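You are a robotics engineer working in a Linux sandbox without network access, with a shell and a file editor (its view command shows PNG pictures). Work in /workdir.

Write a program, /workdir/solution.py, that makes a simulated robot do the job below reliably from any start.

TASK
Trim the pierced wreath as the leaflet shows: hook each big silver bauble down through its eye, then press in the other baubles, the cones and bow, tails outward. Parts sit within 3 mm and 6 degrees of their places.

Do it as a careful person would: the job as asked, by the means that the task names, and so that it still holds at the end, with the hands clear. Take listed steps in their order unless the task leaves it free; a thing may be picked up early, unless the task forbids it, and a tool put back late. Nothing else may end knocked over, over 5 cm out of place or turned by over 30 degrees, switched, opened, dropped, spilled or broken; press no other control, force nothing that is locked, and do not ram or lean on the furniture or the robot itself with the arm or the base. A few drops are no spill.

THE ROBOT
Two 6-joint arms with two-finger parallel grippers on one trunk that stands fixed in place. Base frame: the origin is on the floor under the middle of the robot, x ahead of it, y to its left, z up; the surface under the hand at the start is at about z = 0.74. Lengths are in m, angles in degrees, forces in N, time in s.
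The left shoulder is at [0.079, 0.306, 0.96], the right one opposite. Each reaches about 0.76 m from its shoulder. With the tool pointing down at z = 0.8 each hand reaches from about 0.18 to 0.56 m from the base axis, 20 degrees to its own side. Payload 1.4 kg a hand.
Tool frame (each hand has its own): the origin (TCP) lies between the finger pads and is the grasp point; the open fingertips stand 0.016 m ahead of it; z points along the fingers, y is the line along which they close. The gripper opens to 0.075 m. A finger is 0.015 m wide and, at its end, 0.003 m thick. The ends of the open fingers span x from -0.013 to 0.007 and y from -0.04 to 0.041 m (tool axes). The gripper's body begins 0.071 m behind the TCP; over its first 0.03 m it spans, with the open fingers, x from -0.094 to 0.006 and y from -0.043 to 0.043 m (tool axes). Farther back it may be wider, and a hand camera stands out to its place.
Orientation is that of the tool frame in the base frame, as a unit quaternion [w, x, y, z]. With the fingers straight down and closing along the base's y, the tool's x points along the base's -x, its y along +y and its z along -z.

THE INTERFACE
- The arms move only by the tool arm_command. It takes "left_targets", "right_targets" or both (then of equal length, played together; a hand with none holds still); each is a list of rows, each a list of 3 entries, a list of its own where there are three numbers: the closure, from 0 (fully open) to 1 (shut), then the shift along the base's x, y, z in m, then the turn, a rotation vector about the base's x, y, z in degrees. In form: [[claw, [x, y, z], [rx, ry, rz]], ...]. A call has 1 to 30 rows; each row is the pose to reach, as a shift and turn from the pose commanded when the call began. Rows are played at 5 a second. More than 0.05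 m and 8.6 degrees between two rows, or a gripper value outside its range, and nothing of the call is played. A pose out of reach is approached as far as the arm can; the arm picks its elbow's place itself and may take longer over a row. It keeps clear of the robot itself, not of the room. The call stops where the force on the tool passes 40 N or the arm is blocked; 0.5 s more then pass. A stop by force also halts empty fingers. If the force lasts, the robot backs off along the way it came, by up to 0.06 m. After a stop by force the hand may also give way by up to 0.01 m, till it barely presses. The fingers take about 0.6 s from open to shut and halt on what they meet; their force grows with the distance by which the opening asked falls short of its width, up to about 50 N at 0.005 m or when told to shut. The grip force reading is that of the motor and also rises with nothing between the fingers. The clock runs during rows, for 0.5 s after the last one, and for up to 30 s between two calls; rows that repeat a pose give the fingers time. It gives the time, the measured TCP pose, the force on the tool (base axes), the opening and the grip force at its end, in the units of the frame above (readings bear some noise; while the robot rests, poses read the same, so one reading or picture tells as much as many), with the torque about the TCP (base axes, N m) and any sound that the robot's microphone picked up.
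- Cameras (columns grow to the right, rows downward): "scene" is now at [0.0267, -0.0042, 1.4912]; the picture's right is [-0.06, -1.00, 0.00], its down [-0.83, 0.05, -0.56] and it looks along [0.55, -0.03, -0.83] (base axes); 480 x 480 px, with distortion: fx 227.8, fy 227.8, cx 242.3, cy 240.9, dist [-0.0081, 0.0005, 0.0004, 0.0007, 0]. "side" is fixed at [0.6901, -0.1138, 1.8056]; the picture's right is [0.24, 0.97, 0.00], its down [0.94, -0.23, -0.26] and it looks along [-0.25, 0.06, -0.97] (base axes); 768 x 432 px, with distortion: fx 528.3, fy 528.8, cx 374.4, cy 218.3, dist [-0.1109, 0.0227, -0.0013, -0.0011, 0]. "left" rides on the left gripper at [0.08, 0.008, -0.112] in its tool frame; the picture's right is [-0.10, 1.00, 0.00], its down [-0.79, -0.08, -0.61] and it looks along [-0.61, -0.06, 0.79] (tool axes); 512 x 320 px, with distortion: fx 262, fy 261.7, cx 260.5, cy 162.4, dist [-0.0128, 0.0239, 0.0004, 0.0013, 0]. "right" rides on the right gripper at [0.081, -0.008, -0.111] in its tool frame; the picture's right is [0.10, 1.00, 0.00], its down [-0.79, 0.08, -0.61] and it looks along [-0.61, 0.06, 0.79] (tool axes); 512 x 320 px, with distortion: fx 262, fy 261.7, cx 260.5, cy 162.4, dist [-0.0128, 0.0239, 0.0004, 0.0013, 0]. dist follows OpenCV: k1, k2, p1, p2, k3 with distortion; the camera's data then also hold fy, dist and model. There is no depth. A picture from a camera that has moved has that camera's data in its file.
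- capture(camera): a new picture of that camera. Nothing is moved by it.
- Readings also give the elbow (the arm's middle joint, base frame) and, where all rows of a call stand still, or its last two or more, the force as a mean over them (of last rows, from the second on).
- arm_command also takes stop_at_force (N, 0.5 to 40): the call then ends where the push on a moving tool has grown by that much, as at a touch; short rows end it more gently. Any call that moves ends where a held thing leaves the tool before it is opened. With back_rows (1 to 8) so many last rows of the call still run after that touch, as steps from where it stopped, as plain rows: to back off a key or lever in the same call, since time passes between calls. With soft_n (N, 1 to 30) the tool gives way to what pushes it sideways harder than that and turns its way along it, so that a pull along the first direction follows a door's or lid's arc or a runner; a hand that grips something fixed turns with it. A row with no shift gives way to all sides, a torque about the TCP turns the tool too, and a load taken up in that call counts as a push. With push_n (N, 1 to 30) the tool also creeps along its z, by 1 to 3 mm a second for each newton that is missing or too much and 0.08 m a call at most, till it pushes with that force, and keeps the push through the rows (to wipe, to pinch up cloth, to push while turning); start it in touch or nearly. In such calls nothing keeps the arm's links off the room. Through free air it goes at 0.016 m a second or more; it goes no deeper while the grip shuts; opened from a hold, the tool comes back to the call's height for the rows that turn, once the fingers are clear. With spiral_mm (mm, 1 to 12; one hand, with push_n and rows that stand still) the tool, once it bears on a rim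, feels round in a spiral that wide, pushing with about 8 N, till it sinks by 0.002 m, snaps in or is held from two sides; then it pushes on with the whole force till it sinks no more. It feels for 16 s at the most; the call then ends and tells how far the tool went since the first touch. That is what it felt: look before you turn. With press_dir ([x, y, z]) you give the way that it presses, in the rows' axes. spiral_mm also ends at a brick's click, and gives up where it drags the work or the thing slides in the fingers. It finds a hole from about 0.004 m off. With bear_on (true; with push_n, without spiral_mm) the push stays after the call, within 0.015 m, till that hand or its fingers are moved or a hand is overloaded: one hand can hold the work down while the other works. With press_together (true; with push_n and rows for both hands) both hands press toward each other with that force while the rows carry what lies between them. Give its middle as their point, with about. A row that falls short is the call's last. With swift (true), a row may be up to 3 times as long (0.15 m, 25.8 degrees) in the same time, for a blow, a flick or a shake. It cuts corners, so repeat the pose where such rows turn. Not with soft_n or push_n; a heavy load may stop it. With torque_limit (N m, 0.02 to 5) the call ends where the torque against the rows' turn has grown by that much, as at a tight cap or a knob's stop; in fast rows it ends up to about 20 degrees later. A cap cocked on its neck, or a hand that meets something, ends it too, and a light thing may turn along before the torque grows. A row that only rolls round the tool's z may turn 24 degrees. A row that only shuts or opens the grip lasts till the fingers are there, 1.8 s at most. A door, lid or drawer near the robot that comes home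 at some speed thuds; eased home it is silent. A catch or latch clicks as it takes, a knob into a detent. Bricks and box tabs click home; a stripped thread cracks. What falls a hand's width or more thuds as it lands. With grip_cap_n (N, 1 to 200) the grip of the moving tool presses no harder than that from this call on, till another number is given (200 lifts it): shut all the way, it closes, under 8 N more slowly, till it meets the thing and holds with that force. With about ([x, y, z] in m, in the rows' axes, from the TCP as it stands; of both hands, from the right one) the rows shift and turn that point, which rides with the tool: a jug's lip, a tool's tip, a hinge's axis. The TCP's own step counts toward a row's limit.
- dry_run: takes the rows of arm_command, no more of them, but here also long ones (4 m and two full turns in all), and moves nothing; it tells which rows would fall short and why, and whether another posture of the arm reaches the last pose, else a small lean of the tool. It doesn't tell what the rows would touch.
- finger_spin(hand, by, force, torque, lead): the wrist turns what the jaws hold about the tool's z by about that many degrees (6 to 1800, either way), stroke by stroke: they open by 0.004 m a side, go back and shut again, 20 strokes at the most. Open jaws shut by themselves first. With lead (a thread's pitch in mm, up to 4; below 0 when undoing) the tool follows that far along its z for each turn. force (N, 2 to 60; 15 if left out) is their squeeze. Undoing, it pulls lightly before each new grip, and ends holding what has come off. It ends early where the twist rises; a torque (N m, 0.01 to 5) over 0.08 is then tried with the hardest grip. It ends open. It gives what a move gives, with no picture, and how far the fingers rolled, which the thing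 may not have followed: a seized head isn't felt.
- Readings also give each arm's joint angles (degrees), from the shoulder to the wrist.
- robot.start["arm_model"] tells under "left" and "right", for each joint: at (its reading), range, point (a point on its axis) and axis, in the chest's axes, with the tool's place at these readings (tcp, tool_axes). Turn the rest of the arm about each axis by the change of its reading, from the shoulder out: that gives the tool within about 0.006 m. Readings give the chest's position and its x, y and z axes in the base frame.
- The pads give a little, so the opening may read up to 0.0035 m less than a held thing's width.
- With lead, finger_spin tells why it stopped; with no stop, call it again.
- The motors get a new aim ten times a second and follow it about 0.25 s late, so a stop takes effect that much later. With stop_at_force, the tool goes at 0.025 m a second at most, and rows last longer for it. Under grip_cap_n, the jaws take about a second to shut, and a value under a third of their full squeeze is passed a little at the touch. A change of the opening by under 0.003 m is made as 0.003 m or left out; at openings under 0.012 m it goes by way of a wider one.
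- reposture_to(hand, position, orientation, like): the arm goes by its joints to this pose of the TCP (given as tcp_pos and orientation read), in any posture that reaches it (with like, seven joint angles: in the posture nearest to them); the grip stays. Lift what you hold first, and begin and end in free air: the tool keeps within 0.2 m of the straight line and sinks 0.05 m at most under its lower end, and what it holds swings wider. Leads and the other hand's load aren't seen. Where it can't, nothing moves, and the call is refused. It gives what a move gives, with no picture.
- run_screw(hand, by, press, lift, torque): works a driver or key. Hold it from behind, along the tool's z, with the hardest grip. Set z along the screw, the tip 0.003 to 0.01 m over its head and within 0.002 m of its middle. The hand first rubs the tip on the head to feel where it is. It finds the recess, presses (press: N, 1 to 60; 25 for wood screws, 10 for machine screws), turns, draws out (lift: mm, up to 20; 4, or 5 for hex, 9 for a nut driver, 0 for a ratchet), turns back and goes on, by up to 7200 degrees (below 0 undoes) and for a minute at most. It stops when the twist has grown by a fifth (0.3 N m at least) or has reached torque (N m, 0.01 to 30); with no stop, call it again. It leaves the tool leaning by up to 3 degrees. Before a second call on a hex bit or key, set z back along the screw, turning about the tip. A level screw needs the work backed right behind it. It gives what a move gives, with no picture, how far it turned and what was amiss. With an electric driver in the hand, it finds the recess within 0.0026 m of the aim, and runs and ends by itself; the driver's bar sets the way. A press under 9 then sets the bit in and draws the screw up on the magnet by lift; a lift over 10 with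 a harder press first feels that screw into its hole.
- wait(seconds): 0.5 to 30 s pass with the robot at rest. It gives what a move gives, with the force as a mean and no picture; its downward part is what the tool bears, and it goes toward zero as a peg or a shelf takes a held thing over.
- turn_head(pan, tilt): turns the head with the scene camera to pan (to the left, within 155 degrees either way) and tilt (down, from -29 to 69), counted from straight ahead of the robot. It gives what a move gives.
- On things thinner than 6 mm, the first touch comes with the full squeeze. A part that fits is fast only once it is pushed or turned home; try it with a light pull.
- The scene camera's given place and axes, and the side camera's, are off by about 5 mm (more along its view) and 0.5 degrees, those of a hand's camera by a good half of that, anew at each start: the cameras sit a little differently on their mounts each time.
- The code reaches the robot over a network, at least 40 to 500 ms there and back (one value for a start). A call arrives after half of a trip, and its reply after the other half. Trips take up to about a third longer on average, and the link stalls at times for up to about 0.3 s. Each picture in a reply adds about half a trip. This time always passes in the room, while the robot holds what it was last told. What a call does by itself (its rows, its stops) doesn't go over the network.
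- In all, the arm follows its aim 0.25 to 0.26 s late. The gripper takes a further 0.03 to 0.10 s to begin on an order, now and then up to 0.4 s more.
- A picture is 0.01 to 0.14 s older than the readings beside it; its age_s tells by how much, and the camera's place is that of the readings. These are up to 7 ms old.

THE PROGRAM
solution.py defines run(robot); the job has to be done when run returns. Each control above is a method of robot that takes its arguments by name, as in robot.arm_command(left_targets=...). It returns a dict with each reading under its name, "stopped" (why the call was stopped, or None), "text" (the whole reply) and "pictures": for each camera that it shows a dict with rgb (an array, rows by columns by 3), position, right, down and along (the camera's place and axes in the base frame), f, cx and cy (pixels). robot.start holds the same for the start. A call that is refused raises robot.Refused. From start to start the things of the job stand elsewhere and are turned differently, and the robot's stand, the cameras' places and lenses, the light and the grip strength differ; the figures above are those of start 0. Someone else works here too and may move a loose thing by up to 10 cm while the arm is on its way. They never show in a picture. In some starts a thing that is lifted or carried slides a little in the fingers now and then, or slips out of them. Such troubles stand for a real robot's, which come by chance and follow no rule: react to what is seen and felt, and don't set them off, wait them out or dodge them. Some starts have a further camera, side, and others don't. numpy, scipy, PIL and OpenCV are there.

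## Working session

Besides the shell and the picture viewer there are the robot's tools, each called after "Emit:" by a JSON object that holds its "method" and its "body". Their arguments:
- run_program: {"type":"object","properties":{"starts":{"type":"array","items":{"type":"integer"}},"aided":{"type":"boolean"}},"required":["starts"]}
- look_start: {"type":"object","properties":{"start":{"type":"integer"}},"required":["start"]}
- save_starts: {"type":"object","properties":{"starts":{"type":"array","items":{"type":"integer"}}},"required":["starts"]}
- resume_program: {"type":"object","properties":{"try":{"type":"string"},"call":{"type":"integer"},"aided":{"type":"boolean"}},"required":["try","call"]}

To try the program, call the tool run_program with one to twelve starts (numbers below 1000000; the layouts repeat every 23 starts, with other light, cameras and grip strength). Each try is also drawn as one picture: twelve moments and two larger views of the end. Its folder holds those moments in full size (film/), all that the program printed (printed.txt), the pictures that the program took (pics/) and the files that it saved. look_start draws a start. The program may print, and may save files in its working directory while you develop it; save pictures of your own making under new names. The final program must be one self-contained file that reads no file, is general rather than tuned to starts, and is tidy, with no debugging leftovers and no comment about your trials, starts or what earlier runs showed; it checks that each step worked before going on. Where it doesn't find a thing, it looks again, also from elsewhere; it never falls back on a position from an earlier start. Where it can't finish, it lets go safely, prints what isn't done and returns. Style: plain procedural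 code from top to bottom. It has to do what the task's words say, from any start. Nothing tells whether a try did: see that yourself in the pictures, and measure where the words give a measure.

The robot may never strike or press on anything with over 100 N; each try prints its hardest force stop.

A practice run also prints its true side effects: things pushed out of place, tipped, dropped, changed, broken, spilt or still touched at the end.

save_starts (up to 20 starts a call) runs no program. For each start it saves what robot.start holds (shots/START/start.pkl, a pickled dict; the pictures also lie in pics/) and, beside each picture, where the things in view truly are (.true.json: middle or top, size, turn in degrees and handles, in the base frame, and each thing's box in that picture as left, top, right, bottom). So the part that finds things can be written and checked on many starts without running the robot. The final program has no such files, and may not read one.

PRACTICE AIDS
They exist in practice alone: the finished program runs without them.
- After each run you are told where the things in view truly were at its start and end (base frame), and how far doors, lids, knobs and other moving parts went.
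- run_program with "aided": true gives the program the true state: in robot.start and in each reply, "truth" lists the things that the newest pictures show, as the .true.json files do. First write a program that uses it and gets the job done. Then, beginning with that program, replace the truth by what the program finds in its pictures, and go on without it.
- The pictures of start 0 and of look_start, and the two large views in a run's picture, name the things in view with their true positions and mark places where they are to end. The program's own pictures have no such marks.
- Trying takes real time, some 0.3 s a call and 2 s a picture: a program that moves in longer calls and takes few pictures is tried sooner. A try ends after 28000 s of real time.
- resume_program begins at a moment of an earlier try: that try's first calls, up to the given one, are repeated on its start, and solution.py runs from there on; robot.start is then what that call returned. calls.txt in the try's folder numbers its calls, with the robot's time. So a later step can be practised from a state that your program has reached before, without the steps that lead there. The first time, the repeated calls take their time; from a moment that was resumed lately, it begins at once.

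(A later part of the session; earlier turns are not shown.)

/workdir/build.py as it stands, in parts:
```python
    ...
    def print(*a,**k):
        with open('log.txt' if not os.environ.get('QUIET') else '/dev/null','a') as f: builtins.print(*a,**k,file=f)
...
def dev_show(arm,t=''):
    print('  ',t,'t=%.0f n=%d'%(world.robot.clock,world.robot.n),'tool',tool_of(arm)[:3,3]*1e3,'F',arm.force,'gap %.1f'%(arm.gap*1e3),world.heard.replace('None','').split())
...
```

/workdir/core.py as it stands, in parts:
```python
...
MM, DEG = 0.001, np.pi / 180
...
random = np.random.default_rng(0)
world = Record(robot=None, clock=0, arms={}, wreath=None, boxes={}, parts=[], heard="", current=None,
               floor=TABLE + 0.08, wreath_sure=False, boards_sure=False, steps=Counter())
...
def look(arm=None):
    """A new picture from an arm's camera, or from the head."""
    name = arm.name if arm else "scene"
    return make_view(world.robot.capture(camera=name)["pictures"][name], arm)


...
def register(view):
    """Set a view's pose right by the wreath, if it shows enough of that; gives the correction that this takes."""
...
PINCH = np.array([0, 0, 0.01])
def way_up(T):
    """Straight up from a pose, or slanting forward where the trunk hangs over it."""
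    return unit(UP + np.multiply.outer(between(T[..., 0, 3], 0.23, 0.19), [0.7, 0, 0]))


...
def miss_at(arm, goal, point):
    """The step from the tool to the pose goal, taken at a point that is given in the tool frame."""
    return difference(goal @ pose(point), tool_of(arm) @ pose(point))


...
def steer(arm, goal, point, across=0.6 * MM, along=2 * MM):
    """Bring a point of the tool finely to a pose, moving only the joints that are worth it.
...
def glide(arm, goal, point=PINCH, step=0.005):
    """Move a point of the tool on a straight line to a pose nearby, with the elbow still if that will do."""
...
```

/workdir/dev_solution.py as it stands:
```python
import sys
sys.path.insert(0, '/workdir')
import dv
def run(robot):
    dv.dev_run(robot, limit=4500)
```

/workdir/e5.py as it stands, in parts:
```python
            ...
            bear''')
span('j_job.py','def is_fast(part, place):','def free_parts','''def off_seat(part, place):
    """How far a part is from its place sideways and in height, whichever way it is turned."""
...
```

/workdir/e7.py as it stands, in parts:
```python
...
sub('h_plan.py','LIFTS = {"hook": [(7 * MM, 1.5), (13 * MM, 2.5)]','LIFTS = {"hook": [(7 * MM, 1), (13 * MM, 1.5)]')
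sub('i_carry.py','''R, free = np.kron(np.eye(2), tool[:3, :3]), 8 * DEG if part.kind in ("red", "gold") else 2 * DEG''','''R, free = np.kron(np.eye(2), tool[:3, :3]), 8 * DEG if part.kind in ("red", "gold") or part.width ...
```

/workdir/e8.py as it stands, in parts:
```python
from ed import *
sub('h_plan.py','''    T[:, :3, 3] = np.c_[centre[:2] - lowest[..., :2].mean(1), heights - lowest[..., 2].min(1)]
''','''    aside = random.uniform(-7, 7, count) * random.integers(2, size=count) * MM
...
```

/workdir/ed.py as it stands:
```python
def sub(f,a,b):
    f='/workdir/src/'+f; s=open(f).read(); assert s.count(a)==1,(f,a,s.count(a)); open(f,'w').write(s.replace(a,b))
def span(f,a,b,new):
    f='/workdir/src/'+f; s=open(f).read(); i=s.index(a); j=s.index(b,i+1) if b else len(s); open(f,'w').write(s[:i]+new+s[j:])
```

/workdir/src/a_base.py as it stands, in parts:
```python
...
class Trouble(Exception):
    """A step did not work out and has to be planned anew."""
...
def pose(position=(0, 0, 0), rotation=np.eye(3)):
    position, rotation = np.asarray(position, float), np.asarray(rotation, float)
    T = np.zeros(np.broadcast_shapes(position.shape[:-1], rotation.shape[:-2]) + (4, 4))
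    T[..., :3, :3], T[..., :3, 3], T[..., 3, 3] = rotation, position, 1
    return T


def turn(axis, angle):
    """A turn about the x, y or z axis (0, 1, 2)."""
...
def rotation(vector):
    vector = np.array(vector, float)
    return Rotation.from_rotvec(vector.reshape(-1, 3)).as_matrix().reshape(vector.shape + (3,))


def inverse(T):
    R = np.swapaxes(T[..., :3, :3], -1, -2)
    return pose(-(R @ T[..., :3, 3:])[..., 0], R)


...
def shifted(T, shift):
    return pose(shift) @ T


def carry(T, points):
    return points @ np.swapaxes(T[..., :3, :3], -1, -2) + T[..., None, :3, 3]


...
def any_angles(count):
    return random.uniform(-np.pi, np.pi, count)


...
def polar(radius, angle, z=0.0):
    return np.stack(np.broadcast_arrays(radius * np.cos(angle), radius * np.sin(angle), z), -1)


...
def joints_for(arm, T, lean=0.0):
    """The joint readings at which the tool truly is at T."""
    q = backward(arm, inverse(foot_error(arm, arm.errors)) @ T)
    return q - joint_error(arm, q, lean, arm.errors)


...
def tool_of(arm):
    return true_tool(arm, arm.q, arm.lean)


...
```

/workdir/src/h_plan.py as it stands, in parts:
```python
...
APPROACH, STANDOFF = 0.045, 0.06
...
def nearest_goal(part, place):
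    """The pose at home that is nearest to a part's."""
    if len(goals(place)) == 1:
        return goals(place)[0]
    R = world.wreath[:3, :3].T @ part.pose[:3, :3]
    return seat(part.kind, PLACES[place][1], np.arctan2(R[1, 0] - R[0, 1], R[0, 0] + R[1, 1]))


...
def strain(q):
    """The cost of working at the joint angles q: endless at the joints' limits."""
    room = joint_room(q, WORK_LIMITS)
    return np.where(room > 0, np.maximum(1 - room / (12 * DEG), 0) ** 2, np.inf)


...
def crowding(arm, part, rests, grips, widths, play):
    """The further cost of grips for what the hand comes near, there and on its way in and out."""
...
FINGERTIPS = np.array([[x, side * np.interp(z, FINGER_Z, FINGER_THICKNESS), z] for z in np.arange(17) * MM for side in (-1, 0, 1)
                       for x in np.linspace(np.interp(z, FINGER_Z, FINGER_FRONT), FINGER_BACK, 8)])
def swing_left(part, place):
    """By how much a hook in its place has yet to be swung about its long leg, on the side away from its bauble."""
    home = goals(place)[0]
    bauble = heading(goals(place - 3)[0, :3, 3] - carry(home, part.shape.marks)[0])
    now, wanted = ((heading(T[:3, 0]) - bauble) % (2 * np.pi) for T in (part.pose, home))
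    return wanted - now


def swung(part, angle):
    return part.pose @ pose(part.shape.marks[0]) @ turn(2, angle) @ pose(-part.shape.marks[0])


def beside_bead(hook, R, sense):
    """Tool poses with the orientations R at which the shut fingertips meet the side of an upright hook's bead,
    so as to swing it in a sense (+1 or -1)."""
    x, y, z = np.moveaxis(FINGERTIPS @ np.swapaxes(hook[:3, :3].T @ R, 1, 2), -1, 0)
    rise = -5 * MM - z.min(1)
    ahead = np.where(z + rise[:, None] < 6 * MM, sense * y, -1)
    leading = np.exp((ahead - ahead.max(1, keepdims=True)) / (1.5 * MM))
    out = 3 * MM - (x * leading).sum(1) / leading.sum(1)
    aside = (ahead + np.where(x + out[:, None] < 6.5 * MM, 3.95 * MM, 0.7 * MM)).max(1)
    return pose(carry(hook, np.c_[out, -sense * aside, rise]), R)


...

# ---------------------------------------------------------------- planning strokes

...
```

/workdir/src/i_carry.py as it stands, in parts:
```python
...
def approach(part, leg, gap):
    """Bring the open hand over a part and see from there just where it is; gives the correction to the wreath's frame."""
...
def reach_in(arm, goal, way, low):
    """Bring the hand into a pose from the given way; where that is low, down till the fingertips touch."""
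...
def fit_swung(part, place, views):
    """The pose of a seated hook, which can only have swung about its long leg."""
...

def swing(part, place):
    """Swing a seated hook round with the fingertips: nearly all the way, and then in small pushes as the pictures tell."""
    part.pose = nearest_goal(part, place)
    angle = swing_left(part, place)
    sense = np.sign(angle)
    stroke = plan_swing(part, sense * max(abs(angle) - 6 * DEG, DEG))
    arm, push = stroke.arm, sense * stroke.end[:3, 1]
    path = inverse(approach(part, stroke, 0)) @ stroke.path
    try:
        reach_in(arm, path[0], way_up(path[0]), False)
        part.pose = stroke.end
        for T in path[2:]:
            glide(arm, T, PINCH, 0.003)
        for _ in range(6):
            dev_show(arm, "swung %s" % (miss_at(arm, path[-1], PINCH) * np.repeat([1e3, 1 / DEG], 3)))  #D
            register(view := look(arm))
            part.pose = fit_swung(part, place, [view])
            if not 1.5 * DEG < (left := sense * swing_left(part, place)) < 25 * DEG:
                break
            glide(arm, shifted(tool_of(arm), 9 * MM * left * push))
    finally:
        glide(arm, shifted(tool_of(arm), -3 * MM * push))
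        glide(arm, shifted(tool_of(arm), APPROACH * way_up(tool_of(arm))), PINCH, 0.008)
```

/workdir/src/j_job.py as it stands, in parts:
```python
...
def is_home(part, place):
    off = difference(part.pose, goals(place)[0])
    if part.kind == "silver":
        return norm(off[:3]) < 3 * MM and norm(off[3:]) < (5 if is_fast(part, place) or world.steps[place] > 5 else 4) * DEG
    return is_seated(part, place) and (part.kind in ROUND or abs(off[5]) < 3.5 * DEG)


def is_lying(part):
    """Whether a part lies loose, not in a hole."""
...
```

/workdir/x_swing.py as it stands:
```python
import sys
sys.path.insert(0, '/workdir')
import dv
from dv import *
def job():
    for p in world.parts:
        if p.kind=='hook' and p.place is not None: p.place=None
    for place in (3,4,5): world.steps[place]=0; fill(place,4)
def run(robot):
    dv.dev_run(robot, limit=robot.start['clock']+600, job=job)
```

```bash
cd /workdir && grep -v -E "register|examine|VERDICT|Not done|before the grip" runs/051_start43/log.txt | cut -c1-220
```

```text
STEP place 3 n 584 t 1225
  swung [ 1.02 -0.89  0.11  0.25  0.13 -7.06] [102.  12.  18.] [140.  21.  18.] sd 1.0 ('TRUE', [0.407, -0.019, 0.77], -98.0, 0)
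  off [0.42 0.04 0.11 0.26 0.11 0.  ] True True
  swing by 1 [0.0, 0.0, 0.8, 0.8, 1.4, 1.4]
   at grip [-0.49 -0.51 -0.49  0.06  0.19 -0.05] t=1268 n=601 tool [422.03 -25.15 797.02] F [-5.1 -3.1  1.8] gap 0.0 ['snap']
   swung [-0.41  0.34  0.15 -0.05  0.04  0.33] t=1270 n=602 tool [420.59 -23.12 796.39] F [-3.9 -3.2  2.1] gap 0.0 ['snap']
  swung [ 0.99 -1.39  0.12 -0.41 -0.17 -9.39] [13.  2.  0.] [28.  3.  0.] sd 1.9 ('TRUE', [0.407, -0.019, 0.77], -98.0, 0)
   swung [ 0.14 -0.21  0.86  0.05  0.01  0.22] t=1271 n=604 tool [420.06 -22.56 795.68] F [-5.5 -4.1 -0.3] gap 0.0 ['snap']
  swung [  1.03  -1.43   0.11  -0.39  -0.15 -10.38] [11.  2.  0.] [26.  3.  0.] sd 2.2 ('TRUE', [0.407, -0.019, 0.77], -98.0, 0)
   swung [ 0.65 -0.3   0.63  0.11 -0.07  0.2 ] t=1273 n=606 tool [419.55 -22.46 795.91] F [-5.4 -4.9 -1.4] gap 0.0 ['snap']
  swung [ 0.98 -1.31  0.1  -0.35 -0.15 -9.86] [9. 1. 0.] [26.  3.  0.] sd 2.1 ('TRUE', [0.407, -0.019, 0.77], -98.0, 0)
   swung [ 0.56 -0.63  0.53  0.08 -0.04  0.18] t=1275 n=608 tool [419.64 -22.13 796.01] F [-4.7 -4.7 -0.3] gap 0.0 ['snap']
  swung [  1.03  -1.43   0.08  -0.37  -0.17 -10.84] [12.  1.  0.] [26.  3.  0.] sd 2.3 ('TRUE', [0.407, -0.019, 0.77], -98.0, 0)
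   swung [ 0.88 -1.1   0.15  0.06 -0.    0.09] t=1277 n=610 tool [419.32 -21.66 796.39] F [-4.4 -5.1 -0.5] gap 0.0 ['snap']
  swung [ 0.82 -1.19  0.08 -0.4  -0.17 -7.73] [5. 2. 0.] [25.  3.  0.] sd 2.1 ('TRUE', [0.406, -0.019, 0.77], -96.0, 0)
   swung [ 0.87 -1.29  0.05  0.05  0.01  0.08] t=1278 n=612 tool [419.32 -21.48 796.48] F [-4.2 -5.   0.2] gap 0.0 ['snap']
  swung [ 0.85 -1.15  0.09 -0.36 -0.17 -8.4 ] [8. 2. 0.] [25.  3.  0.] sd 2.1 ('TRUE', [0.406, -0.019, 0.77], -95.0, 0)
STEP place 3 n 617 t 1285
  swung [ 0.24 -0.27  0.16  0.02  0.04 -2.31] [126.  14.  26.] [198.  21.  27.] sd 0.9 ('TRUE', [0.406, -0.018, 0.77], -92.0, 0)
  off [0.03 0.02 0.16 0.03 0.04 0.  ] True True
STEP place 4 n 627 t 1312
  swung [ 0.48 -1.17  0.07 -0.31  0.17 -7.58] [77. 10. 11.] [86. 14. 11.] sd 1.4 ('TRUE', [0.407, 0.202, 0.769], -97.0, 0)
  off [-0.16 -0.17  0.07 -0.3   0.19  0.  ] True True
  swing by 2 [0.0, 0.2, 0.8, 1.0, 1.4, 1.6]
   at grip [-0.6   0.36 -0.02 -0.04 -0.15 -0.18] t=1352 n=641 tool [418.14 191.47 796.05] F [ 0.6  0.4 -0.1] gap 0.0 ['snap']
   swung [-0.42  0.62  0.21 -0.27 -0.67 -0.1 ] t=1353 n=642 tool [416.66 194.18 795.83] F [ 0.  -0.8 -0.3] gap 0.0 ['snap']
  swung [ 0.52 -0.93  0.04 -0.06 -0.11 -6.73] [26.  0.  7.] [27.  0.  9.] sd 1.8 ('TRUE', [0.407, 0.202, 0.769], -97.0, 0)
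   swung [-0.43  0.44  0.19 -0.28 -0.67 -0.11] t=1355 n=644 tool [416.67 194.35 795.84] F [ 1.4 -1.7 -0.4] gap 0.0 ['snap']
  swung [ 0.55 -1.08  0.06  0.02  0.02 -7.71] [24.  0.  9.] [26.  0.  9.] sd 1.8 ('TRUE', [0.407, 0.202, 0.769], -97.0, 0)
   swung [ 0.77 -0.7  -0.2  -0.42 -1.01 -0.11] t=1357 n=646 tool [415.52 195.47 796.23] F [-2.1 -0.6 -0.2] gap 0.0 ['snap']
  swung [ 0.42 -0.91  0.07  0.04  0.1  -6.67] [23.  0.  9.] [25.  0.  9.] sd 1.8 ('TRUE', [0.407, 0.202, 0.769], -97.0, 0)
   swung [ 0.64 -0.88 -0.14 -0.41 -0.98 -0.07] t=1358 n=648 tool [415.65 195.65 796.18] F [-0.7 -1.5 -0.6] gap 0.0 ['snap']
  swung [ 0.37 -0.73  0.03  0.03  0.07 -5.51] [22.  0.  8.] [24.  0.  9.] sd 1.8 ('TRUE', [0.407, 0.203, 0.769], -96.0, 0)
   swung [ 0.6  -1.07 -0.14 -0.41 -0.98 -0.09] t=1360 n=650 tool [415.69 195.84 796.18] F [-0.1 -1.9 -0.7] gap 0.0 ['snap']
  swung [ 0.35 -0.65  0.04  0.03  0.03 -4.89] [22.  0.  9.] [24.  0.  9.] sd 1.7 ('TRUE', [0.407, 0.203, 0.769], -95.0, 0)
   swung [ 1.12 -1.48  0.07 -0.49 -1.17  0.09] t=1362 n=652 tool [415.2  196.24 795.97] F [-0.6 -2.  -0.8] gap 0.0 ['snap']
  swung [ 0.22 -0.42  0.02 -0.01 -0.05 -3.36] [23.  0.  9.] [24.  0.  9.] sd 1.7 ('TRUE', [0.407, 0.203, 0.769], -93.0, 1)
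STEP place 4 n 657 t 1369
  swung [-0.06 -0.3  -0.09  0.01 -0.18 -1.51] [76.  5.  9.] [98.  7.  9.] sd 1.0 ('TRUE', [0.406, 0.203, 0.769], -92.0, 0)
  off [-0.19 -0.11 -0.09  0.01 -0.18 -0.  ] True True
STEP place 5 n 663 t 1381
  swung [-12.02   2.28  -0.08  -0.32   0.23  85.97] [88.  6. 17.] [102.   7.  18.] sd 1.0 ('TRUE', [0.522, 0.118, 0.769], -4.0, 0)
  off [ 0.03 -0.01 -0.08 -0.36 -0.05 -0.  ] True True
  swing by -80 [0.1, 0.3, 0.8, 1.1, 1.5, 1.6]
   at grip [-1.06  0.05 -0.79 -0.22 -0.01  0.25] t=1417 n=678 tool [505.5  107.03 797.26] F [ 0.6  0.  -0.4] gap 0.0 ['snap']
      MOVED ['pierced', 'wreath'] [0.417, 0.087, 0.756] -90.0 0 -> [0.421, 0.089, 0.756] -90.0 0 n 681
      MOVED ['eyed', 'bauble'] [0.371, -0.014, 0.788] 72.0 118 -> [0.376, -0.012, 0.788] 72.0 117 n 681
      MOVED ['eyed', 'bauble'] [0.372, 0.189, 0.788] 109.0 115 -> [0.375, 0.19, 0.788] 109.0 114 n 681
      MOVED ['eyed', 'bauble'] [0.528, 0.081, 0.788] -176.0 113 -> [0.532, 0.084, 0.788] -176.0 113 n 681
      MOVED ['wreath', 'hook'] [0.407, 0.202, 0.769] -97.0 0 -> [0.409, 0.205, 0.769] -91.0 0 n 681
      MOVED ['wreath', 'hook'] [0.407, -0.019, 0.77] -98.0 0 -> [0.411, -0.016, 0.77] -92.0 0 n 681
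      MOVED ['wreath', 'hook'] [0.522, 0.118, 0.769] -4.0 0 -> [0.53, 0.122, 0.769] -31.0 1 n 681
   swung [10.23  5.08 -4.6   0.89 -0.72  0.19] t=1426 n=682 tool [521.94 126.12 801.  ] F [-12.6   0.    4.4] gap 0.0 ['snap']
the wreath is not where it was
  wreath again [0.89 0.84] [423.29  91.18] [419.19  89.82]
  wreath again [0.87 0.84] [423.64  90.95] [423.29  91.18]
STEP place 5 n 691 t 1443
  swung [-7.39  3.71 -0.15 -0.79 -0.03 53.48] [150.  21.  27.] [170.  28.  27.] sd 1.1 ('TRUE', [0.531, 0.123, 0.769], -36.0, 0)
  off [-0.15  0.09 -0.15 -0.67 -0.37 -0.  ] True True
  swing by -47 [0.0, 0.3, 0.8, 1.1, 1.4, 1.7]
   at grip [-0.73 -0.11 -0.9   0.04  0.01  0.2 ] t=1499 n=713 tool [521.65 122.39 797.66] F [-4.3  0.7 -0.3] gap 0.0 ['snap']
      MOVED ['eyed', 'bauble'] [0.532, 0.084, 0.788] -176.0 113 -> [0.533, 0.085, 0.789] -176.0 112 n 715
      MOVED ['wreath', 'hook'] [0.53, 0.122, 0.769] -31.0 1 -> [0.535, 0.122, 0.77] -58.0 0 n 715
   swung [ 4.36 -1.4   0.85 -0.05 -0.27 -0.32] t=1504 n=716 tool [532.75 137.42 795.95] F [-2.8 -0.2 -0.3] gap 0.0 ['snap']
  swung [-2.96  3.09 -0.05 -0.15 -0.32 26.28] [20.  4.  0.] [27.  7.  0.] sd 2.0 ('TRUE', [0.535, 0.122, 0.77], -64.0, 0)
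STEP place 5 n 720 t 1510
  swung [-2.77  2.67 -0.01  0.1   0.41 22.63] [87. 14. 11.] [94. 14. 11.] sd 1.0 ('TRUE', [0.536, 0.122, 0.77], -66.0, 0)
  off [-0.14  0.31 -0.01  0.02  0.42 -0.  ] True True
  swing by -17 [0.0, 0.3, 0.8, 1.1, 1.4, 1.6]
      MOVED ['wreath', 'hook'] [0.535, 0.122, 0.77] -58.0 0 -> [0.536, 0.121, 0.769] -66.0 0 n 733
   at grip [-4.83  3.18 -8.03  0.41 -2.98  0.92] t=1547 n=742 tool [534.32 129.99 803.67] F [-8.   2.7 11.9] gap 0.0 ['snap']
   swung [ 2.12  1.16 -9.02  0.61 -0.48 -0.06] t=1549 n=743 tool [534.48 132.88 804.63] F [ 9.2 -2.3  1.6] gap 0.0 ['snap']
  swung [-2.1   2.15 -0.09 -0.11 -0.14 18.05] [23.  7.  0.] [26.  7.  0.] sd 2.0 ('TRUE', [0.536, 0.121, 0.769], -69.0, 1)
   swung [ 1.62  2.55 -9.89  0.49 -0.25 -0.11] t=1551 n=745 tool [534.95 131.48 805.49] F [1.5 2.5 1. ] gap 0.0 ['snap']
  swung [-1.78  1.71 -0.03  0.03  0.   17.47] [17.  6.  0.] [24.  7.  0.] sd 2.3 ('TRUE', [0.536, 0.121, 0.769], -69.0, 2)
   swung [ -0.47  11.57 -11.17   0.69   0.71   0.2 ] t=1553 n=747 tool [536.87 122.5  806.75] F [-2.1 -0.1 -0.3] gap 0.0 ['snap']
  swung [-2.08  1.91 -0.05  0.05  0.06 17.72] [4. 5. 0.] [10.  7.  0.] sd 4.7 ('TRUE', [0.536, 0.121, 0.769], -71.0, 0)
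      MOVED ['wreath', 'hook'] [0.536, 0.121, 0.769] -66.0 0 -> [0.537, 0.12, 0.769] -71.0 3 n 749
   swung [-2.97 13.09 -9.3   0.79  1.    0.17] t=1555 n=749 tool [539.31 120.99 804.87] F [-10.    4.7  10.4] gap 0.0 ['snap']
  swung [-0.83  0.98 -0.06 -0.08 -0.05  9.82] [6. 3. 0.] [12.  6.  0.] sd 5.0 ('TRUE', [0.537, 0.12, 0.769], -71.0, 3)
   swung [-3.69 13.47 -9.23  0.74  0.78  0.14] t=1557 n=751 tool [540.08 120.6  804.8 ] F [-6.6  4.6  9.5] gap 0.0 ['snap']
  swung [-0.07  0.56  0.   -0.02 -0.02  4.33] [5. 1. 0.] [12.  6.  0.] sd 5.0 ('TRUE', [0.537, 0.12, 0.769], -71.0, 4)
   swung [-4.15 14.07 -9.33  0.64  0.45  0.18] t=1559 n=753 tool [540.6  119.98 804.91] F [-10.2   6.1   9.1] gap 0.0 ['snap']
  swung [-0.08  0.47 -0.04  0.    0.02  4.48] [6. 3. 0.] [11.  6.  0.] sd 5.2 ('TRUE', [0.537, 0.12, 0.769], -72.0, 4)
      MOVED ['wreath', 'hook'] [0.537, 0.12, 0.769] -71.0 3 -> [0.537, 0.12, 0.769] -76.0 0 n 757
STEP place 5 n 758 t 1566
  swung [-1.67  1.6  -0.01 -0.84 -0.39 13.9 ] [91. 13.  9.] [98. 14.  9.] sd 1.1 ('TRUE', [0.537, 0.12, 0.769], -76.0, 0)
  off [-0.17  0.02 -0.01 -0.78 -0.48  0.  ] True True
  swing by -8 [0.0, 0.4, 0.8, 1.1, 1.4, 1.7]
   at grip [-0.25  0.16 -1.54 -0.34 -1.16  0.08] t=1604 n=778 tool [533.34 135.2  798.09] F [-1.7 -0.2 -0.7] gap 0.0 ['snap']
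   swung [ 1.1  -1.23 -1.04 -0.16 -0.56 -0.22] t=1605 n=779 tool [536.24 134.81 797.59] F [-3.3  1.8  2.5] gap 0.0 ['snap']
  swung [-1.51  1.66 -0.02  0.23  0.34 14.04] [27.  2.  0.] [29.  4.  0.] sd 1.7 ('TRUE', [0.537, 0.12, 0.769], -77.0, 0)
   swung [ 0.91 -0.98 -0.95 -0.14 -0.48 -0.44] t=1607 n=781 tool [536.42 134.56 797.5 ] F [3.  0.  0.3] gap 0.0 ['snap']
  swung [-1.42  1.52  0.01  0.31  0.4  13.42] [26.  3.  0.] [29.  3.  0.] sd 1.6 ('TRUE', [0.538, 0.12, 0.769], -78.0, 1)
   swung [ 0.7  -0.74 -0.82 -0.13 -0.48 -0.53] t=1609 n=783 tool [536.64 134.32 797.37] F [-3.5  1.1 -0.9] gap 0.0 ['snap']
  swung [-1.28  1.42 -0.    0.26  0.28 12.17] [24.  3.  0.] [28.  3.  0.] sd 1.6 ('TRUE', [0.538, 0.12, 0.769], -80.0, 1)
      MOVED ['wreath', 'hook'] [0.409, 0.205, 0.769] -91.0 0 -> [0.411, 0.205, 0.769] -91.0 0 n 785
      MOVED ['wreath', 'hook'] [0.411, -0.016, 0.77] -92.0 0 -> [0.413, -0.016, 0.77] -92.0 0 n 785
      MOVED ['wreath', 'hook'] [0.537, 0.12, 0.769] -76.0 0 -> [0.539, 0.118, 0.769] -88.0 1 n 785
   swung [-1.93  0.26 -1.07  0.07  0.16 -0.59] t=1610 n=785 tool [539.15 133.35 797.61] F [3.7 0.1 0.4] gap 0.0 ['snap']
  swung [-0.19  0.58  0.05  0.21  0.22  3.35] [14.  3.  0.] [25.  3.  0.] sd 2.0 ('TRUE', [0.539, 0.118, 0.769], -88.0, 1)
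   swung [-2.32  0.64 -0.96  0.08  0.19 -0.55] t=1612 n=787 tool [539.54 132.98 797.5 ] F [-4.5  2.5 -0.6] gap 0.0 ['snap']
  swung [-0.12  0.42  0.    0.18  0.19  2.44] [14.  3.  0.] [25.  3.  0.] sd 2.1 ('TRUE', [0.539, 0.118, 0.769], -90.0, 1)
      MOVED ['pierced', 'wreath'] [0.421, 0.089, 0.756] -90.0 0 -> [0.423, 0.089, 0.756] -90.0 0 n 789
      MOVED ['eyed', 'bauble'] [0.375, 0.19, 0.788] 109.0 114 -> [0.377, 0.19, 0.788] 109.0 114 n 789
      MOVED ['wreath', 'hook'] [0.539, 0.118, 0.769] -88.0 1 -> [0.54, 0.116, 0.77] -102.0 0 n 789
   swung [-4.87  2.84 -1.36  0.29  0.92 -0.45] t=1614 n=789 tool [541.96 130.81 797.9 ] F [2.8 1.2 0.6] gap 0.0 ['snap']
  swung [ 0.48 -0.16 -0.01  0.03  0.01 -2.61] [7. 2. 0.] [21.  2.  0.] sd 2.5 ('TRUE', [0.54, 0.116, 0.77], -102.0, 0)
      MOVED ['eyed', 'bauble'] [0.533, 0.085, 0.789] -176.0 112 -> [0.533, 0.083, 0.788] -176.0 113 n 791
```

```bash
cd /workdir && cat > e9.py <<'EOF'
from ed import *
span('h_plan.py','def beside_bead','# ---------------------------------------------------------------- planning strokes','''def beside_bead(hook, sense, leans, spins):
    """Tool poses at which the shut fingertips meet the outer end of an upright hook's bead, so as to swing it in a sense
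    (+1 or -1). The tool is spun from the hook's axes by spins, and then leant by leans."""
    R = (leans @ hook @ spins)[:, :3, :3]
    x, y, z = np.moveaxis(FINGERTIPS @ np.swapaxes(hook[:3, :3].T @ R, 1, 2), -1, 0)
    rise = -4 * MM - z.min(1)
    ahead = np.where(z + rise[:, None] < 6 * MM, sense * y, -1)
    out = (3 * MM - x + ahead).max(1) - ahead.max(1)
    aside = (ahead + np.interp(x + out[:, None], [5 * MM, 7 * MM], [3.95 * MM, 0.7 * MM])).max(1)
    return pose(carry(hook, np.c_[out, -sense * aside, rise]), R)


def plan_swing(part, angle):
    """The best way for the fingertips to swing a seated hook by an angle, or by as much of it as there is room for."""
    sense, options, count = np.sign(angle), [], 3000
    for share in (1, 0.6, 0.3):
        leans = pose(np.zeros(3), rotation(polar(random.uniform(0, 65, count) * DEG, any_angles(count))))
        spins = turn(2, (sense * random.uniform(10, 35, count) + 90 * random.integers(4, size=count)) * DEG) @ turn(1, np.pi)
        hooks = swung(part, np.linspace(0, share * angle, int(share * abs(angle) / (20 * DEG)) + 2))[[0, 0, *range(1, int(share * abs(angle) / (20 * DEG)) + 2)]]
        paths = np.array([beside_bead(hook, sense, leans, spins) for hook in hooks])
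        paths[0] = shifted(paths[0], -6 * MM * sense * hooks[0, :3, 1])
        hidden = np.maximum(-sense * paths[-1, :, :3, 0] @ hooks[-1, :3, 1], 0)
        for arm in world.arms.values():
            costs = strain(joints_for(arm, paths)).max(0)
            for hook, T in zip(hooks, paths):
                if len(k := np.flatnonzero(np.isfinite(costs))):
                    costs[k] = np.maximum(costs[k], crowding(arm, part, hook[None][0 * k], inverse(hook) @ T[k], 0.0 * k, 0 * k))
            k = np.argmin(costs := costs + 2 * (1 - leans[:, 2, 2]) + 2 * hidden + 2 * (1 - share))
            options.append(Record(arm=arm, grip=inverse(part.pose) @ paths[0, k], lean=leans[[k]], spin=spins[[k]],
                                  angle=share * angle, cost=costs[k]))
    print("  swing by %.0f" % (angle / DEG), [(round(float(option.cost), 1), round(np.arccos(option.lean[0, 2, 2]) / DEG)) for option in options])  #D
    best = min(options, key=lambda option: option.cost)
    if np.isinf(best.cost):
        raise Trouble("there is no room to swing the hook")
    return best


''')
sub('h_plan.py','''        hooks = swung(part, np.linspace(0, share * angle, int(share * abs(angle) / (20 * DEG)) + 2))[[0, 0, *range(1, int(share * abs(angle) / (20 * DEG)) + 2)]]
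''','''        hooks = swung(part, np.r_[0, np.linspace(0, share * angle, int(share * abs(angle) / (20 * DEG)) + 2)])
''')
span('i_carry.py','def swing(part',None,'''def swing(part, place):
    """Swing a seated hook round with the fingertips, in steps that end as the pictures tell."""
    part.pose = nearest_goal(part, place)
    stroke = plan_swing(part, angle := swing_left(part, place))
    arm, sense, frame = stroke.arm, np.sign(angle), inverse(approach(part, stroke, 0))
    part.pose = nearest_goal(part, place)
    start, late = frame @ part.pose @ stroke.grip, 0

    def meeting(hook):
        return frame @ beside_bead(hook, sense, stroke.lean, stroke.spin)[0]

    try:
        reach_in(arm, start, way_up(start), False)
        for _ in range(16):
            left = sense * (swing_left(part, place) - angle + stroke.angle)
            if left < 2.5 * DEG or late > 4 * MM or abs(miss_at(arm, start, PINCH)[2]) > 4 * MM:
                break
            part.pose = swung(part, sense * min(0.75 * left, 15 * DEG))
            glide(arm, goal := shifted(meeting(part.pose), late * sense * part.pose[:3, 1]), PINCH, 0.003)
            steer(arm, goal, PINCH, 0.7 * MM + 3 * MM * left, 2 * MM)
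            register(view := look(arm))
            part.pose = fit_swung(part, place, [view])
            late = max(-sense * miss_at(arm, meeting(part.pose), PINCH)[:3] @ part.pose[:3, 1], -2 * MM)
            dev_show(arm, "late %.1f %s" % (late * 1e3, miss_at(arm, goal, PINCH) * np.repeat([1e3, 1 / DEG], 3)))  #D
    finally:
        glide(arm, shifted(tool_of(arm), -4 * MM * sense * part.pose[:3, 1]))
        glide(arm, shifted(tool_of(arm), APPROACH * way_up(start)), PINCH, 0.008)
''')
sub('j_job.py','abs(off[5]) < 3.5 * DEG)\n\n\ndef is_lying','abs(off[5]) < 3.8 * DEG)\n\n\ndef is_lying')
EOF
python3 e9.py && python3 build.py && python3 lint.py core; cp x_swing.py solution.py
```

```text
unused ['run', 'say']
```

Emit:
{"method": "resume_program", "body": {"try": "050_start43", "call": 584, "aided": true}}

```text
start 43: the program ran to its end; ended at 1534 s after 148 calls; force stops 0; side effects: none; picture: runs/052_start43/film.png
truly, at the start (base frame, m): pierced wreath middle [0.417, 0.087, 0.756], turned -90.0 degrees; big eyed bauble middle [0.336, 0.412, 0.786], turned -143.0 degrees; big eyed bauble middle [0.411, 0.42, 0.786], turned -143.0 degrees; big eyed bauble middle [0.485, 0.428, 0.786], turned -143.0 degrees; beaded wreath hook middle [0.256, 0.331, 0.744], turned 16.0 degrees; capless red bauble middle [0.28, -0.166, 0.782], turned -90.0 degrees; capless gold bauble middle [0.381, -0.309, 0.758], turned -50.0 degrees; beaded wreath hook middle [0.268, 0.285, 0.744], turned 81.0 degrees; capless red bauble middle [0.342, -0.166, 0.782], turned -90.0 degrees; capless gold bauble middle [0.342, -0.238, 0.782], turned -90.0 degrees; beaded wreath hook middle [0.504, 0.328, 0.764], turned 35.0 degrees; capless red bauble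 middle [0.492, -0.084, 0.766], turned 85.0 degrees; capless gold bauble middle [0.262, -0.299, 0.758], turned 57.0 degrees; stemmed pine cone middle [0.387, -0.111, 0.753], turned 70.0 degrees; stemmed pine cone middle [0.494, -0.343, 0.753], turned -109.0 degrees; velvet bow middle [0.599, -0.191, 0.754], turned 21.0 degrees
truly, at the end (base frame, m): pierced wreath middle [0.417, 0.087, 0.756], turned -90.0 degrees; big eyed bauble middle [0.371, -0.014, 0.788], turned 72.0 degrees; big eyed bauble middle [0.372, 0.189, 0.788], turned 109.0 degrees; big eyed bauble middle [0.528, 0.081, 0.788], turned -176.0 degrees; capless red bauble middle [0.28, -0.166, 0.782], turned -90.0 degrees; capless gold bauble middle [0.381, -0.309, 0.758], turned -50.0 degrees; beaded wreath hook middle [0.406, -0.018, 0.77], turned -90.0 degrees; capless red bauble middle [0.342, -0.166, 0.782], turned -90.0 degrees; capless gold bauble middle [0.342, -0.238, 0.782], turned -90.0 degrees; beaded wreath hook middle [0.534, 0.115, 0.77], turned -89.0 degrees; capless red bauble middle [0.492, -0.084, 0.766], turned 85.0 degrees; capless gold bauble middle [0.262, -0.299, 0.758], turned 57.0 degrees; stemmed pine cone middle [0.387, -0.111, 0.753], turned 70.0 degrees; stemmed pine cone middle [0.494, -0.343, 0.753], turned -109.0 degrees; velvet bow middle [0.599, -0.191, 0.754], turned 21.0 degrees; short fir bough middle [0.355, -0.554, 0.757], turned 0.0 degrees
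resumed /workdir/runs/050_start43/ck_584.pkl 0.0
t 1534 unfilled [6, 7, 8, 9, 10, 11, 12, 13, 14] steps [2, 2, 2, 2, 3, 3, 0, 0, 0, 0, 0, 0, 0, 0, 0]
bad [(4, 'hook', [-107.0, -112.0, 1.0], 0, 91)]
```

```bash
cd /workdir && grep -v -E "register|examine|VERDICT|Not done|before the grip" runs/052_start43/log.txt | cut -c1-150
```

```text
STEP place 3 n 584 t 1225
  swung [ 1.02 -0.92  0.1   0.16  0.22 -6.75] [96. 16. 18.] [140.  21.  18.] sd 1.0 ('TRUE', [0.407, -0.019, 0.77], -98.0, 0)
  off [ 0.45 -0.03  0.1   0.18  0.21  0.  ] True True
  swing by 7 [(0.0, 0), (0.0, 0), (0.8, 0), (0.8, 0), (1.4, 0), (1.4, 0)]
   at grip [ 0.08  0.16  1.24 -0.01 -0.02 -0.32] t=1275 n=599 tool [427.85 -19.62 795.  ] F [ 3.2 -2.9 -2.5] gap 0.0 ['snap']
  swung [ 0.16 -0.22 -0.    0.    0.   -1.75] [0. 0. 0.] [0. 0. 0.] sd 10.0 ('TRUE', [0.406, -0.018, 0.77], -91.0, 1)
   late -0.0 [-0.48 -0.29  0.5  -0.59 -0.58 -0.17] t=1283 n=605 tool [424.98 -11.98 795.74] F [-1.8  2.7 -0.4] gap 0.0 ['snap']
STEP place 3 n 608 t 1289
  swung [-0.05  0.11  0.11  0.32  0.3  -0.33] [78.  5.  8.] [102.   7.   9.] sd 0.9 ('TRUE', [0.406, -0.018, 0.77], -90.0, 0)
  off [-0.08  0.15  0.11  0.32  0.3   0.  ] True True
STEP place 4 n 615 t 1305
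  swung [ 0.52 -1.01  0.19 -0.35 -0.02 -6.25] [87.  9. 11.] [105.  11.  12.] sd 1.3 ('TRUE', [0.407, 0.202, 0.769], -97.0, 0)
  off [-0.02 -0.19  0.19 -0.35 -0.   -0.  ] True True
  swing by 6 [(0.0, 0), (0.3, 32), (0.8, 0), (1.1, 33), (1.4, 0), (1.7, 30)]
   at grip [ 0.96 -0.16  0.51 -0.16 -0.5   0.14] t=1331 n=626 tool [422.22 193.4  796.03] F [-5.   1.4  1.7] gap 0.0 ['snap']
  swung [ 0.57 -1.01 -0.03 -0.01 -0.07 -7.72] [26.  4.  6.] [27.  7.  6.] sd 2.4 ('TRUE', [0.407, 0.203, 0.769], -95.0, 0)
   late 1.5 [-0.51 -0.03  0.28 -0.31 -1.02 -0.19] t=1334 n=629 tool [420.87 200.01 796.26] F [-4.3  0.1  0. ] gap 0.0 ['snap']
  swung [ 0.17 -0.66 -0.03  0.21 -0.33 -4.09] [27.  5.  7.] [28.  7.  7.] sd 2.3 ('TRUE', [0.406, 0.203, 0.769], -93.0, 0)
   late 1.4 [-0.93  0.26 -0.13 -0.39 -1.27 -0.16] t=1337 n=632 tool [420.42 200.81 796.65] F [-3.4  0.5 -1.8] gap 0.0 ['snap']
      MOVED ['wreath', 'hook'] [0.407, 0.202, 0.769] -97.0 0 -> [0.405, 0.205, 0.77] -77.0 0 n 633
  swung [-1.08  1.12 -0.05 -0.02  0.11  9.47] [18.  4.  9.] [26.  7.  9.] sd 2.8 ('TRUE', [0.405, 0.205, 0.77], -77.0, 0)
   late -0.7 [ 0.94  0.1   0.05 -0.11 -0.2   0.24] t=1341 n=635 tool [418.21 201.07 796.52] F [ 1.  -0.5 -3.3] gap 0.0 ['snap']
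STEP place 4 n 638 t 1346
  swung [-1.44  1.58  0.1  -0.24  0.32 13.54] [83.  8. 18.] [96. 14. 18.] sd 1.3 ('TRUE', [0.405, 0.205, 0.77], -77.0, 0)
  off [ 0.01  0.03  0.1  -0.27  0.29  0.  ] True True
  swing by -14 [(0.1, 18), (1.6, 52), (0.9, 16), (2.6, 41), (1.5, 18), (2.9, 43)]
   at grip [-0.75 -0.24  0.13  0.08 -0.    0.01] t=1370 n=648 tool [399.1  228.44 797.39] F [-2.2  1.   1.7] gap 0.0 ['snap']
  swung [-0.89  1.14  0.03  0.22  0.41  7.96] [25.  7.  5.] [27.  7.  5.] sd 1.6 ('TRUE', [0.406, 0.204, 0.77], -82.0, 0)
   late 1.4 [-0.39 -0.42  1.03  0.06 -0.23  0.13] t=1374 n=651 tool [406.75 224.25 796.49] F [ 0.8  1.9 -0.4] gap 0.0 ['snap']
  swung [-0.85  1.06  0.    0.23  0.41  7.87] [25.  6.  4.] [26.  7.  4.] sd 1.5 ('TRUE', [0.406, 0.204, 0.77], -84.0, 0)
   late 2.1 [ 1.19 -0.03  0.75 -0.2   0.26 -0.13] t=1376 n=653 tool [406.43 222.73 796.86] F [ 2.7  2.  -2.6] gap 0.0 ['snap']
      MOVED ['wreath', 'hook'] [0.405, 0.205, 0.77] -77.0 0 -> [0.406, 0.203, 0.77] -89.0 0 n 655
  swung [-0.15  0.39  0.06  0.2   0.21  0.79] [22.  6.  5.] [25.  7.  5.] sd 1.8 ('TRUE', [0.406, 0.203, 0.77], -89.0, 0)
   late 1.5 [ 0.45 -0.28  0.15 -0.22  0.54 -0.22] t=1379 n=656 tool [407.61 222.34 797.44] F [ 0.2  1.3 -1. ] gap 0.0 ['snap']
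STEP place 4 n 659 t 1385
  swung [-0.06 -0.07  0.05 -0.11  0.04  0.26] [122.  10.  18.] [150.  15.  18.] sd 0.8 ('TRUE', [0.406, 0.203, 0.77], -90.0, 0)
  off [-0.04 -0.1   0.05 -0.11  0.04  0.  ] True True
STEP place 5 n 666 t 1401
  swung [-12.19   2.02  -0.03  -0.62  -1.39  85.39] [86.  8. 18.] [93.  8. 18.] sd 0.6 ('TRUE', [0.522, 0.118, 0.769], -4.0, 0)
  off [-0.21 -0.32 -0.03  0.44 -1.31 -0.  ] True True
  swing by -85 [(1.3, 20), (1.3, 47), (0.9, 14), (1.6, 44), (1.5, 14), (2.0, 45)]
   at grip [-0.18  0.29  0.18 -0.01 -0.23 -0.03] t=1439 n=682 tool [508.55 124.12 797.66] F [-6.   1.3  0.6] gap 0.0 ['snap']
  swung [-10.86   3.03  -0.02   0.04   0.06  77.32] [16.  0.  4.] [17.  0.  5.] sd 1.7 ('TRUE', [0.523, 0.118, 0.769], -13.0, 1)
   late -0.4 [ 2.45  1.27  0.26 -0.53 -1.41  0.24] t=1444 n=685 tool [515.14 129.91 797.64] F [-1.8 -0.9 -0.1] gap 0.0 ['snap']
      MOVED ['wreath', 'hook'] [0.522, 0.118, 0.769] -4.0 0 -> [0.524, 0.119, 0.769] -21.0 1 n 686
      MOVED ['wreath', 'hook'] [0.524, 0.119, 0.769] -21.0 1 -> [0.527, 0.119, 0.77] -37.0 0 n 688
  swung [-7.31  3.75  0.01 -0.15 -0.26 54.41] [12.  0.  8.] [12.  0.  8.] sd 2.0 ('TRUE', [0.527, 0.119, 0.77], -38.0, 0)
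   late -2.0 [-0.61  0.26 -0.43  0.07  0.25 -0.04] t=1454 n=692 tool [520.07 132.73 798.31] F [ 5.9 -2.2 -2.1] gap 0.0 ['snap']
      MOVED ['wreath', 'hook'] [0.527, 0.119, 0.77] -37.0 0 -> [0.529, 0.119, 0.77] -48.0 0 n 694
  swung [-5.6   3.53  0.01 -0.01 -0.03 43.58] [6. 0. 0.] [9. 0. 0.] sd 3.3 ('TRUE', [0.529, 0.119, 0.77], -48.0, 0)
   late -0.9 [-1.25 -0.53  0.62 -0.11  0.11 -0.17] t=1460 n=695 tool [526.72 136.36 797.15] F [ 3.4 -1.2 -2.7] gap 0.0 ['snap']
  swung [-4.83  3.27  0.06 -0.1  -0.13 38.12] [11.  0.  1.] [11.  0.  1.] sd 2.5 ('TRUE', [0.529, 0.119, 0.77], -53.0, 0)
   late -0.9 [ 0.2   0.45 -0.76 -0.19  0.1  -0.12] t=1462 n=697 tool [527.79 135.14 798.5 ] F [ 5.  -1.8 -2.4] gap 0.0 ['snap']
STEP place 5 n 700 t 1468
  swung [-4.61  2.98  0.07 -0.06  0.4  36.58] [84.  7. 17.] [98.  7. 17.] sd 1.2 ('TRUE', [0.529, 0.119, 0.77], -53.0, 0)
  off [-0.01 -0.29  0.07 -0.18  0.35  0.  ] True True
  swing by -37 [(0.4, 14), (0.5, 42), (1.2, 11), (1.2, 37), (1.5, 3), (1.8, 37)]
   at grip [-0.01  0.05  1.31  0.13  0.24  0.09] t=1498 n=711 tool [519.11 133.63 795.14] F [-2.9 -0.2 -0.7] gap 0.0 ['snap']
      MOVED ['wreath', 'hook'] [0.529, 0.119, 0.77] -48.0 0 -> [0.531, 0.118, 0.77] -64.0 0 n 713
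  swung [-3.02  2.47 -0.03 -0.22 -0.03 26.08] [19.  6.  0.] [24.  6.  0.] sd 2.9 ('TRUE', [0.531, 0.118, 0.77], -64.0, 0)
   late -0.7 [ 1.83 -0.69  0.57 -0.12 -0.48  0.16] t=1503 n=714 tool [527.89 132.27 796.35] F [-5.8  3.1 -0.3] gap 0.0 ['snap']
      MOVED ['wreath', 'hook'] [0.531, 0.118, 0.77] -64.0 0 -> [0.533, 0.116, 0.77] -83.0 0 n 715
  swung [-0.69  0.76 -0.01 -0.09 -0.01  7.17] [17.  7.  0.] [24.  7.  0.] sd 2.7 ('TRUE', [0.533, 0.116, 0.77], -83.0, 0)
   late -0.7 [-0.78  0.79 -0.59  0.   -0.01 -0.07] t=1506 n=716 tool [533.2  130.21 797.68] F [-5.9  2.2  0.9] gap 0.0 ['snap']
  swung [-0.08 -0.01 -0.03 -0.12 -0.06  0.79] [20.  7.  0.] [24.  7.  0.] sd 2.8 ('TRUE', [0.534, 0.115, 0.77], -89.0, 0)
   late -1.2 [-0.08 -0.24 -0.38 -0.03  0.06  0.16] t=1509 n=718 tool [535.73 130.01 797.69] F [-7.7  3.   1.6] gap 0.0 ['snap']
STEP place 5 n 721 t 1514
  swung [ 0.01 -0.14  0.03 -0.78 -0.32  0.13] [84. 14.  9.] [95. 14.  9.] sd 1.0 ('TRUE', [0.534, 0.115, 0.77], -89.0, 0)
  off [ 0.02 -0.16  0.03 -0.78 -0.32 -0.  ] True True
```

```bash
cd /workdir && python3 - <<'EOF'
from ed import *
sub('h_plan.py','2 * hidden + 2 * (1 - share))','2 * hidden + 4 * (1 - share))')
EOF
python3 build.py; cp dev_solution.py solution.py; grep -n -E "candidate hook|STEP place [345]|stroke |raked|MOVED.*hook|examine hook|no way|plan cost" runs/050_start36/log.txt | awk -F: '$1<1500' | cut -c1-200 | sed -n '1,200p' | grep -v "examine" | tail -50; cat t72.py
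```

```text
408:  plan cost 0.00 edges 65915 legs []
410:  plan cost 0.00 edges 66635 legs []
414:there is no way to bring the hook part to its place
415:STEP place 5 n 586 t 1283
418:  plan cost 0.00 edges 64244 legs []
420:  plan cost 0.00 edges 65009 legs []
424:there is no way to bring the hook part to its place
425:STEP place 5 n 591 t 1298
428:  plan cost 0.00 edges 67601 legs []
430:  plan cost 0.00 edges 64737 legs []
434:there is no way to bring the hook part to its place
435:STEP place 5 n 596 t 1314
438:  plan cost 0.00 edges 69216 legs []
440:  plan cost 0.00 edges 69671 legs []
444:there is no way to bring the hook part to its place
445:STEP place 5 n 601 t 1330
448:  plan cost 0.00 edges 70378 legs []
450:  plan cost 0.00 edges 62127 legs []
454:there is no way to bring the hook part to its place
455:STEP place 5 n 606 t 1348
458:  plan cost 0.00 edges 69284 legs []
460:  plan cost 0.00 edges 66466 legs []
464:there is no way to bring the hook part to its place
465:STEP place 5 n 611 t 1367
468:  plan cost 0.00 edges 67459 legs []
470:  plan cost 0.00 edges 60416 legs []
474:there is no way to bring the hook part to its place
475:STEP place 5 n 616 t 1384
478:  plan cost 0.00 edges 63137 legs []
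480:  plan cost 0.00 edges 65476 legs []
484:there is no way to bring the hook part to its place
485:STEP place 5 n 621 t 1401
488:  plan cost 0.00 edges 65473 legs []
490:  plan cost 0.00 edges 67125 legs []
494:there is no way to bring the hook part to its place
495:STEP place 5 n 626 t 1416
498:  plan cost 0.00 edges 66256 legs []
500:  plan cost 0.00 edges 68828 legs []
504:there is no way to bring the hook part to its place
505:STEP place 5 n 631 t 1431
510:  plan cost 0.00 edges 69970 legs []
512:  plan cost 0.00 edges 70232 legs []
516:there is no way to bring the hook part to its place
517:STEP place 5 n 640 t 1456
520:  plan cost 0.00 edges 67151 legs []
522:  plan cost 0.00 edges 69479 legs []
526:there is no way to bring the hook part to its place
527:STEP place 5 n 645 t 1466
530:  plan cost 0.00 edges 68751 legs []
532:  plan cost 0.00 edges 61952 legs []
from t61 import *
import glob,re
CASES='23/ck_524 23/ck_582 23/ck_679 24/ck_865 26/ck_383 26/ck_491 26/ck_938 27/ck_444 27/ck_652 30/ck_360 31/ck_825 31/ck_987 31/ck_1290 34/ck_926'.split()
ims=[]
for i in map(int,sys.argv[1].split(',')) if len(sys.argv)>1 else range(len(CASES)):
    rec.restore(C,f'runs/046_start{CASES[i]}.pkl'); p=world.current; c=p.pose[:3,3].copy(); place=next(k for k in (3,4,5) if not part_at(k))
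    if p.pose[2,3]<.742: p.pose[2,3]=.744
    say('==',i,CASES[i],np.round(c*1e3),'r %.0f'%(norm(c[:2]-world.wreath[:2,3])*1e3),'up',stands_up(p),'lying',is_lying(p))
    for k in range(5):
        L=[]; C.print=lambda *a:L.append(' '.join(map(str,a)))
        t0=time.time(); s=plan_stroke(p); say('  %.0fs'%(time.time()-t0),re.sub(r' +',' ',re.sub(r'(\d)\.\d\d\b(?!\d)',r'\1',''.join(L))))
        if not s: break
        box=((c[0]-.1,c[0]+.1),(c[1]-.1,c[1]+.1)); im=topmap([p],None,box,1200)[:238,:238]; px=lambda q:(int((box[1][1]-q[1])*1200),int((box[0][1]-q[0])*1200))
        T=p.pose@s.grip
        for q in placed(T,hand_spheres(s.width)[hand_spheres(0)[:,2]>.003]): cv2.circle(im,px(q),1,(0,0,0),-1)
        m=carry(T,TIP*UP[None])[0]; cv2.line(im,px(m),px(m+s.shift),(0,0,0),1)
        for R in s.rests:
            for q in placed(R,p.shape.spheres): cv2.circle(im,px(q),max(1,int(q[3]*1200)),(200,0,200),1)
        cv2.putText(im,f'{i}.{k}',(3,18),0,.6,(0,0,0),2); ims.append(cv2.copyMakeBorder(im,1,1,1,1,0))
        p.pose=settled(p.shape,s.rests[0])
        if not stands_up(p) and plan(p,goals(place)): say('  OK',L[-1][:150]); break
ims+=[ims[0]*0]*(-len(ims)%6); cv2.imwrite('v/a.png',np.vstack([np.hstack(ims[i:i+6]) for i in range(0,len(ims),6)]))
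```

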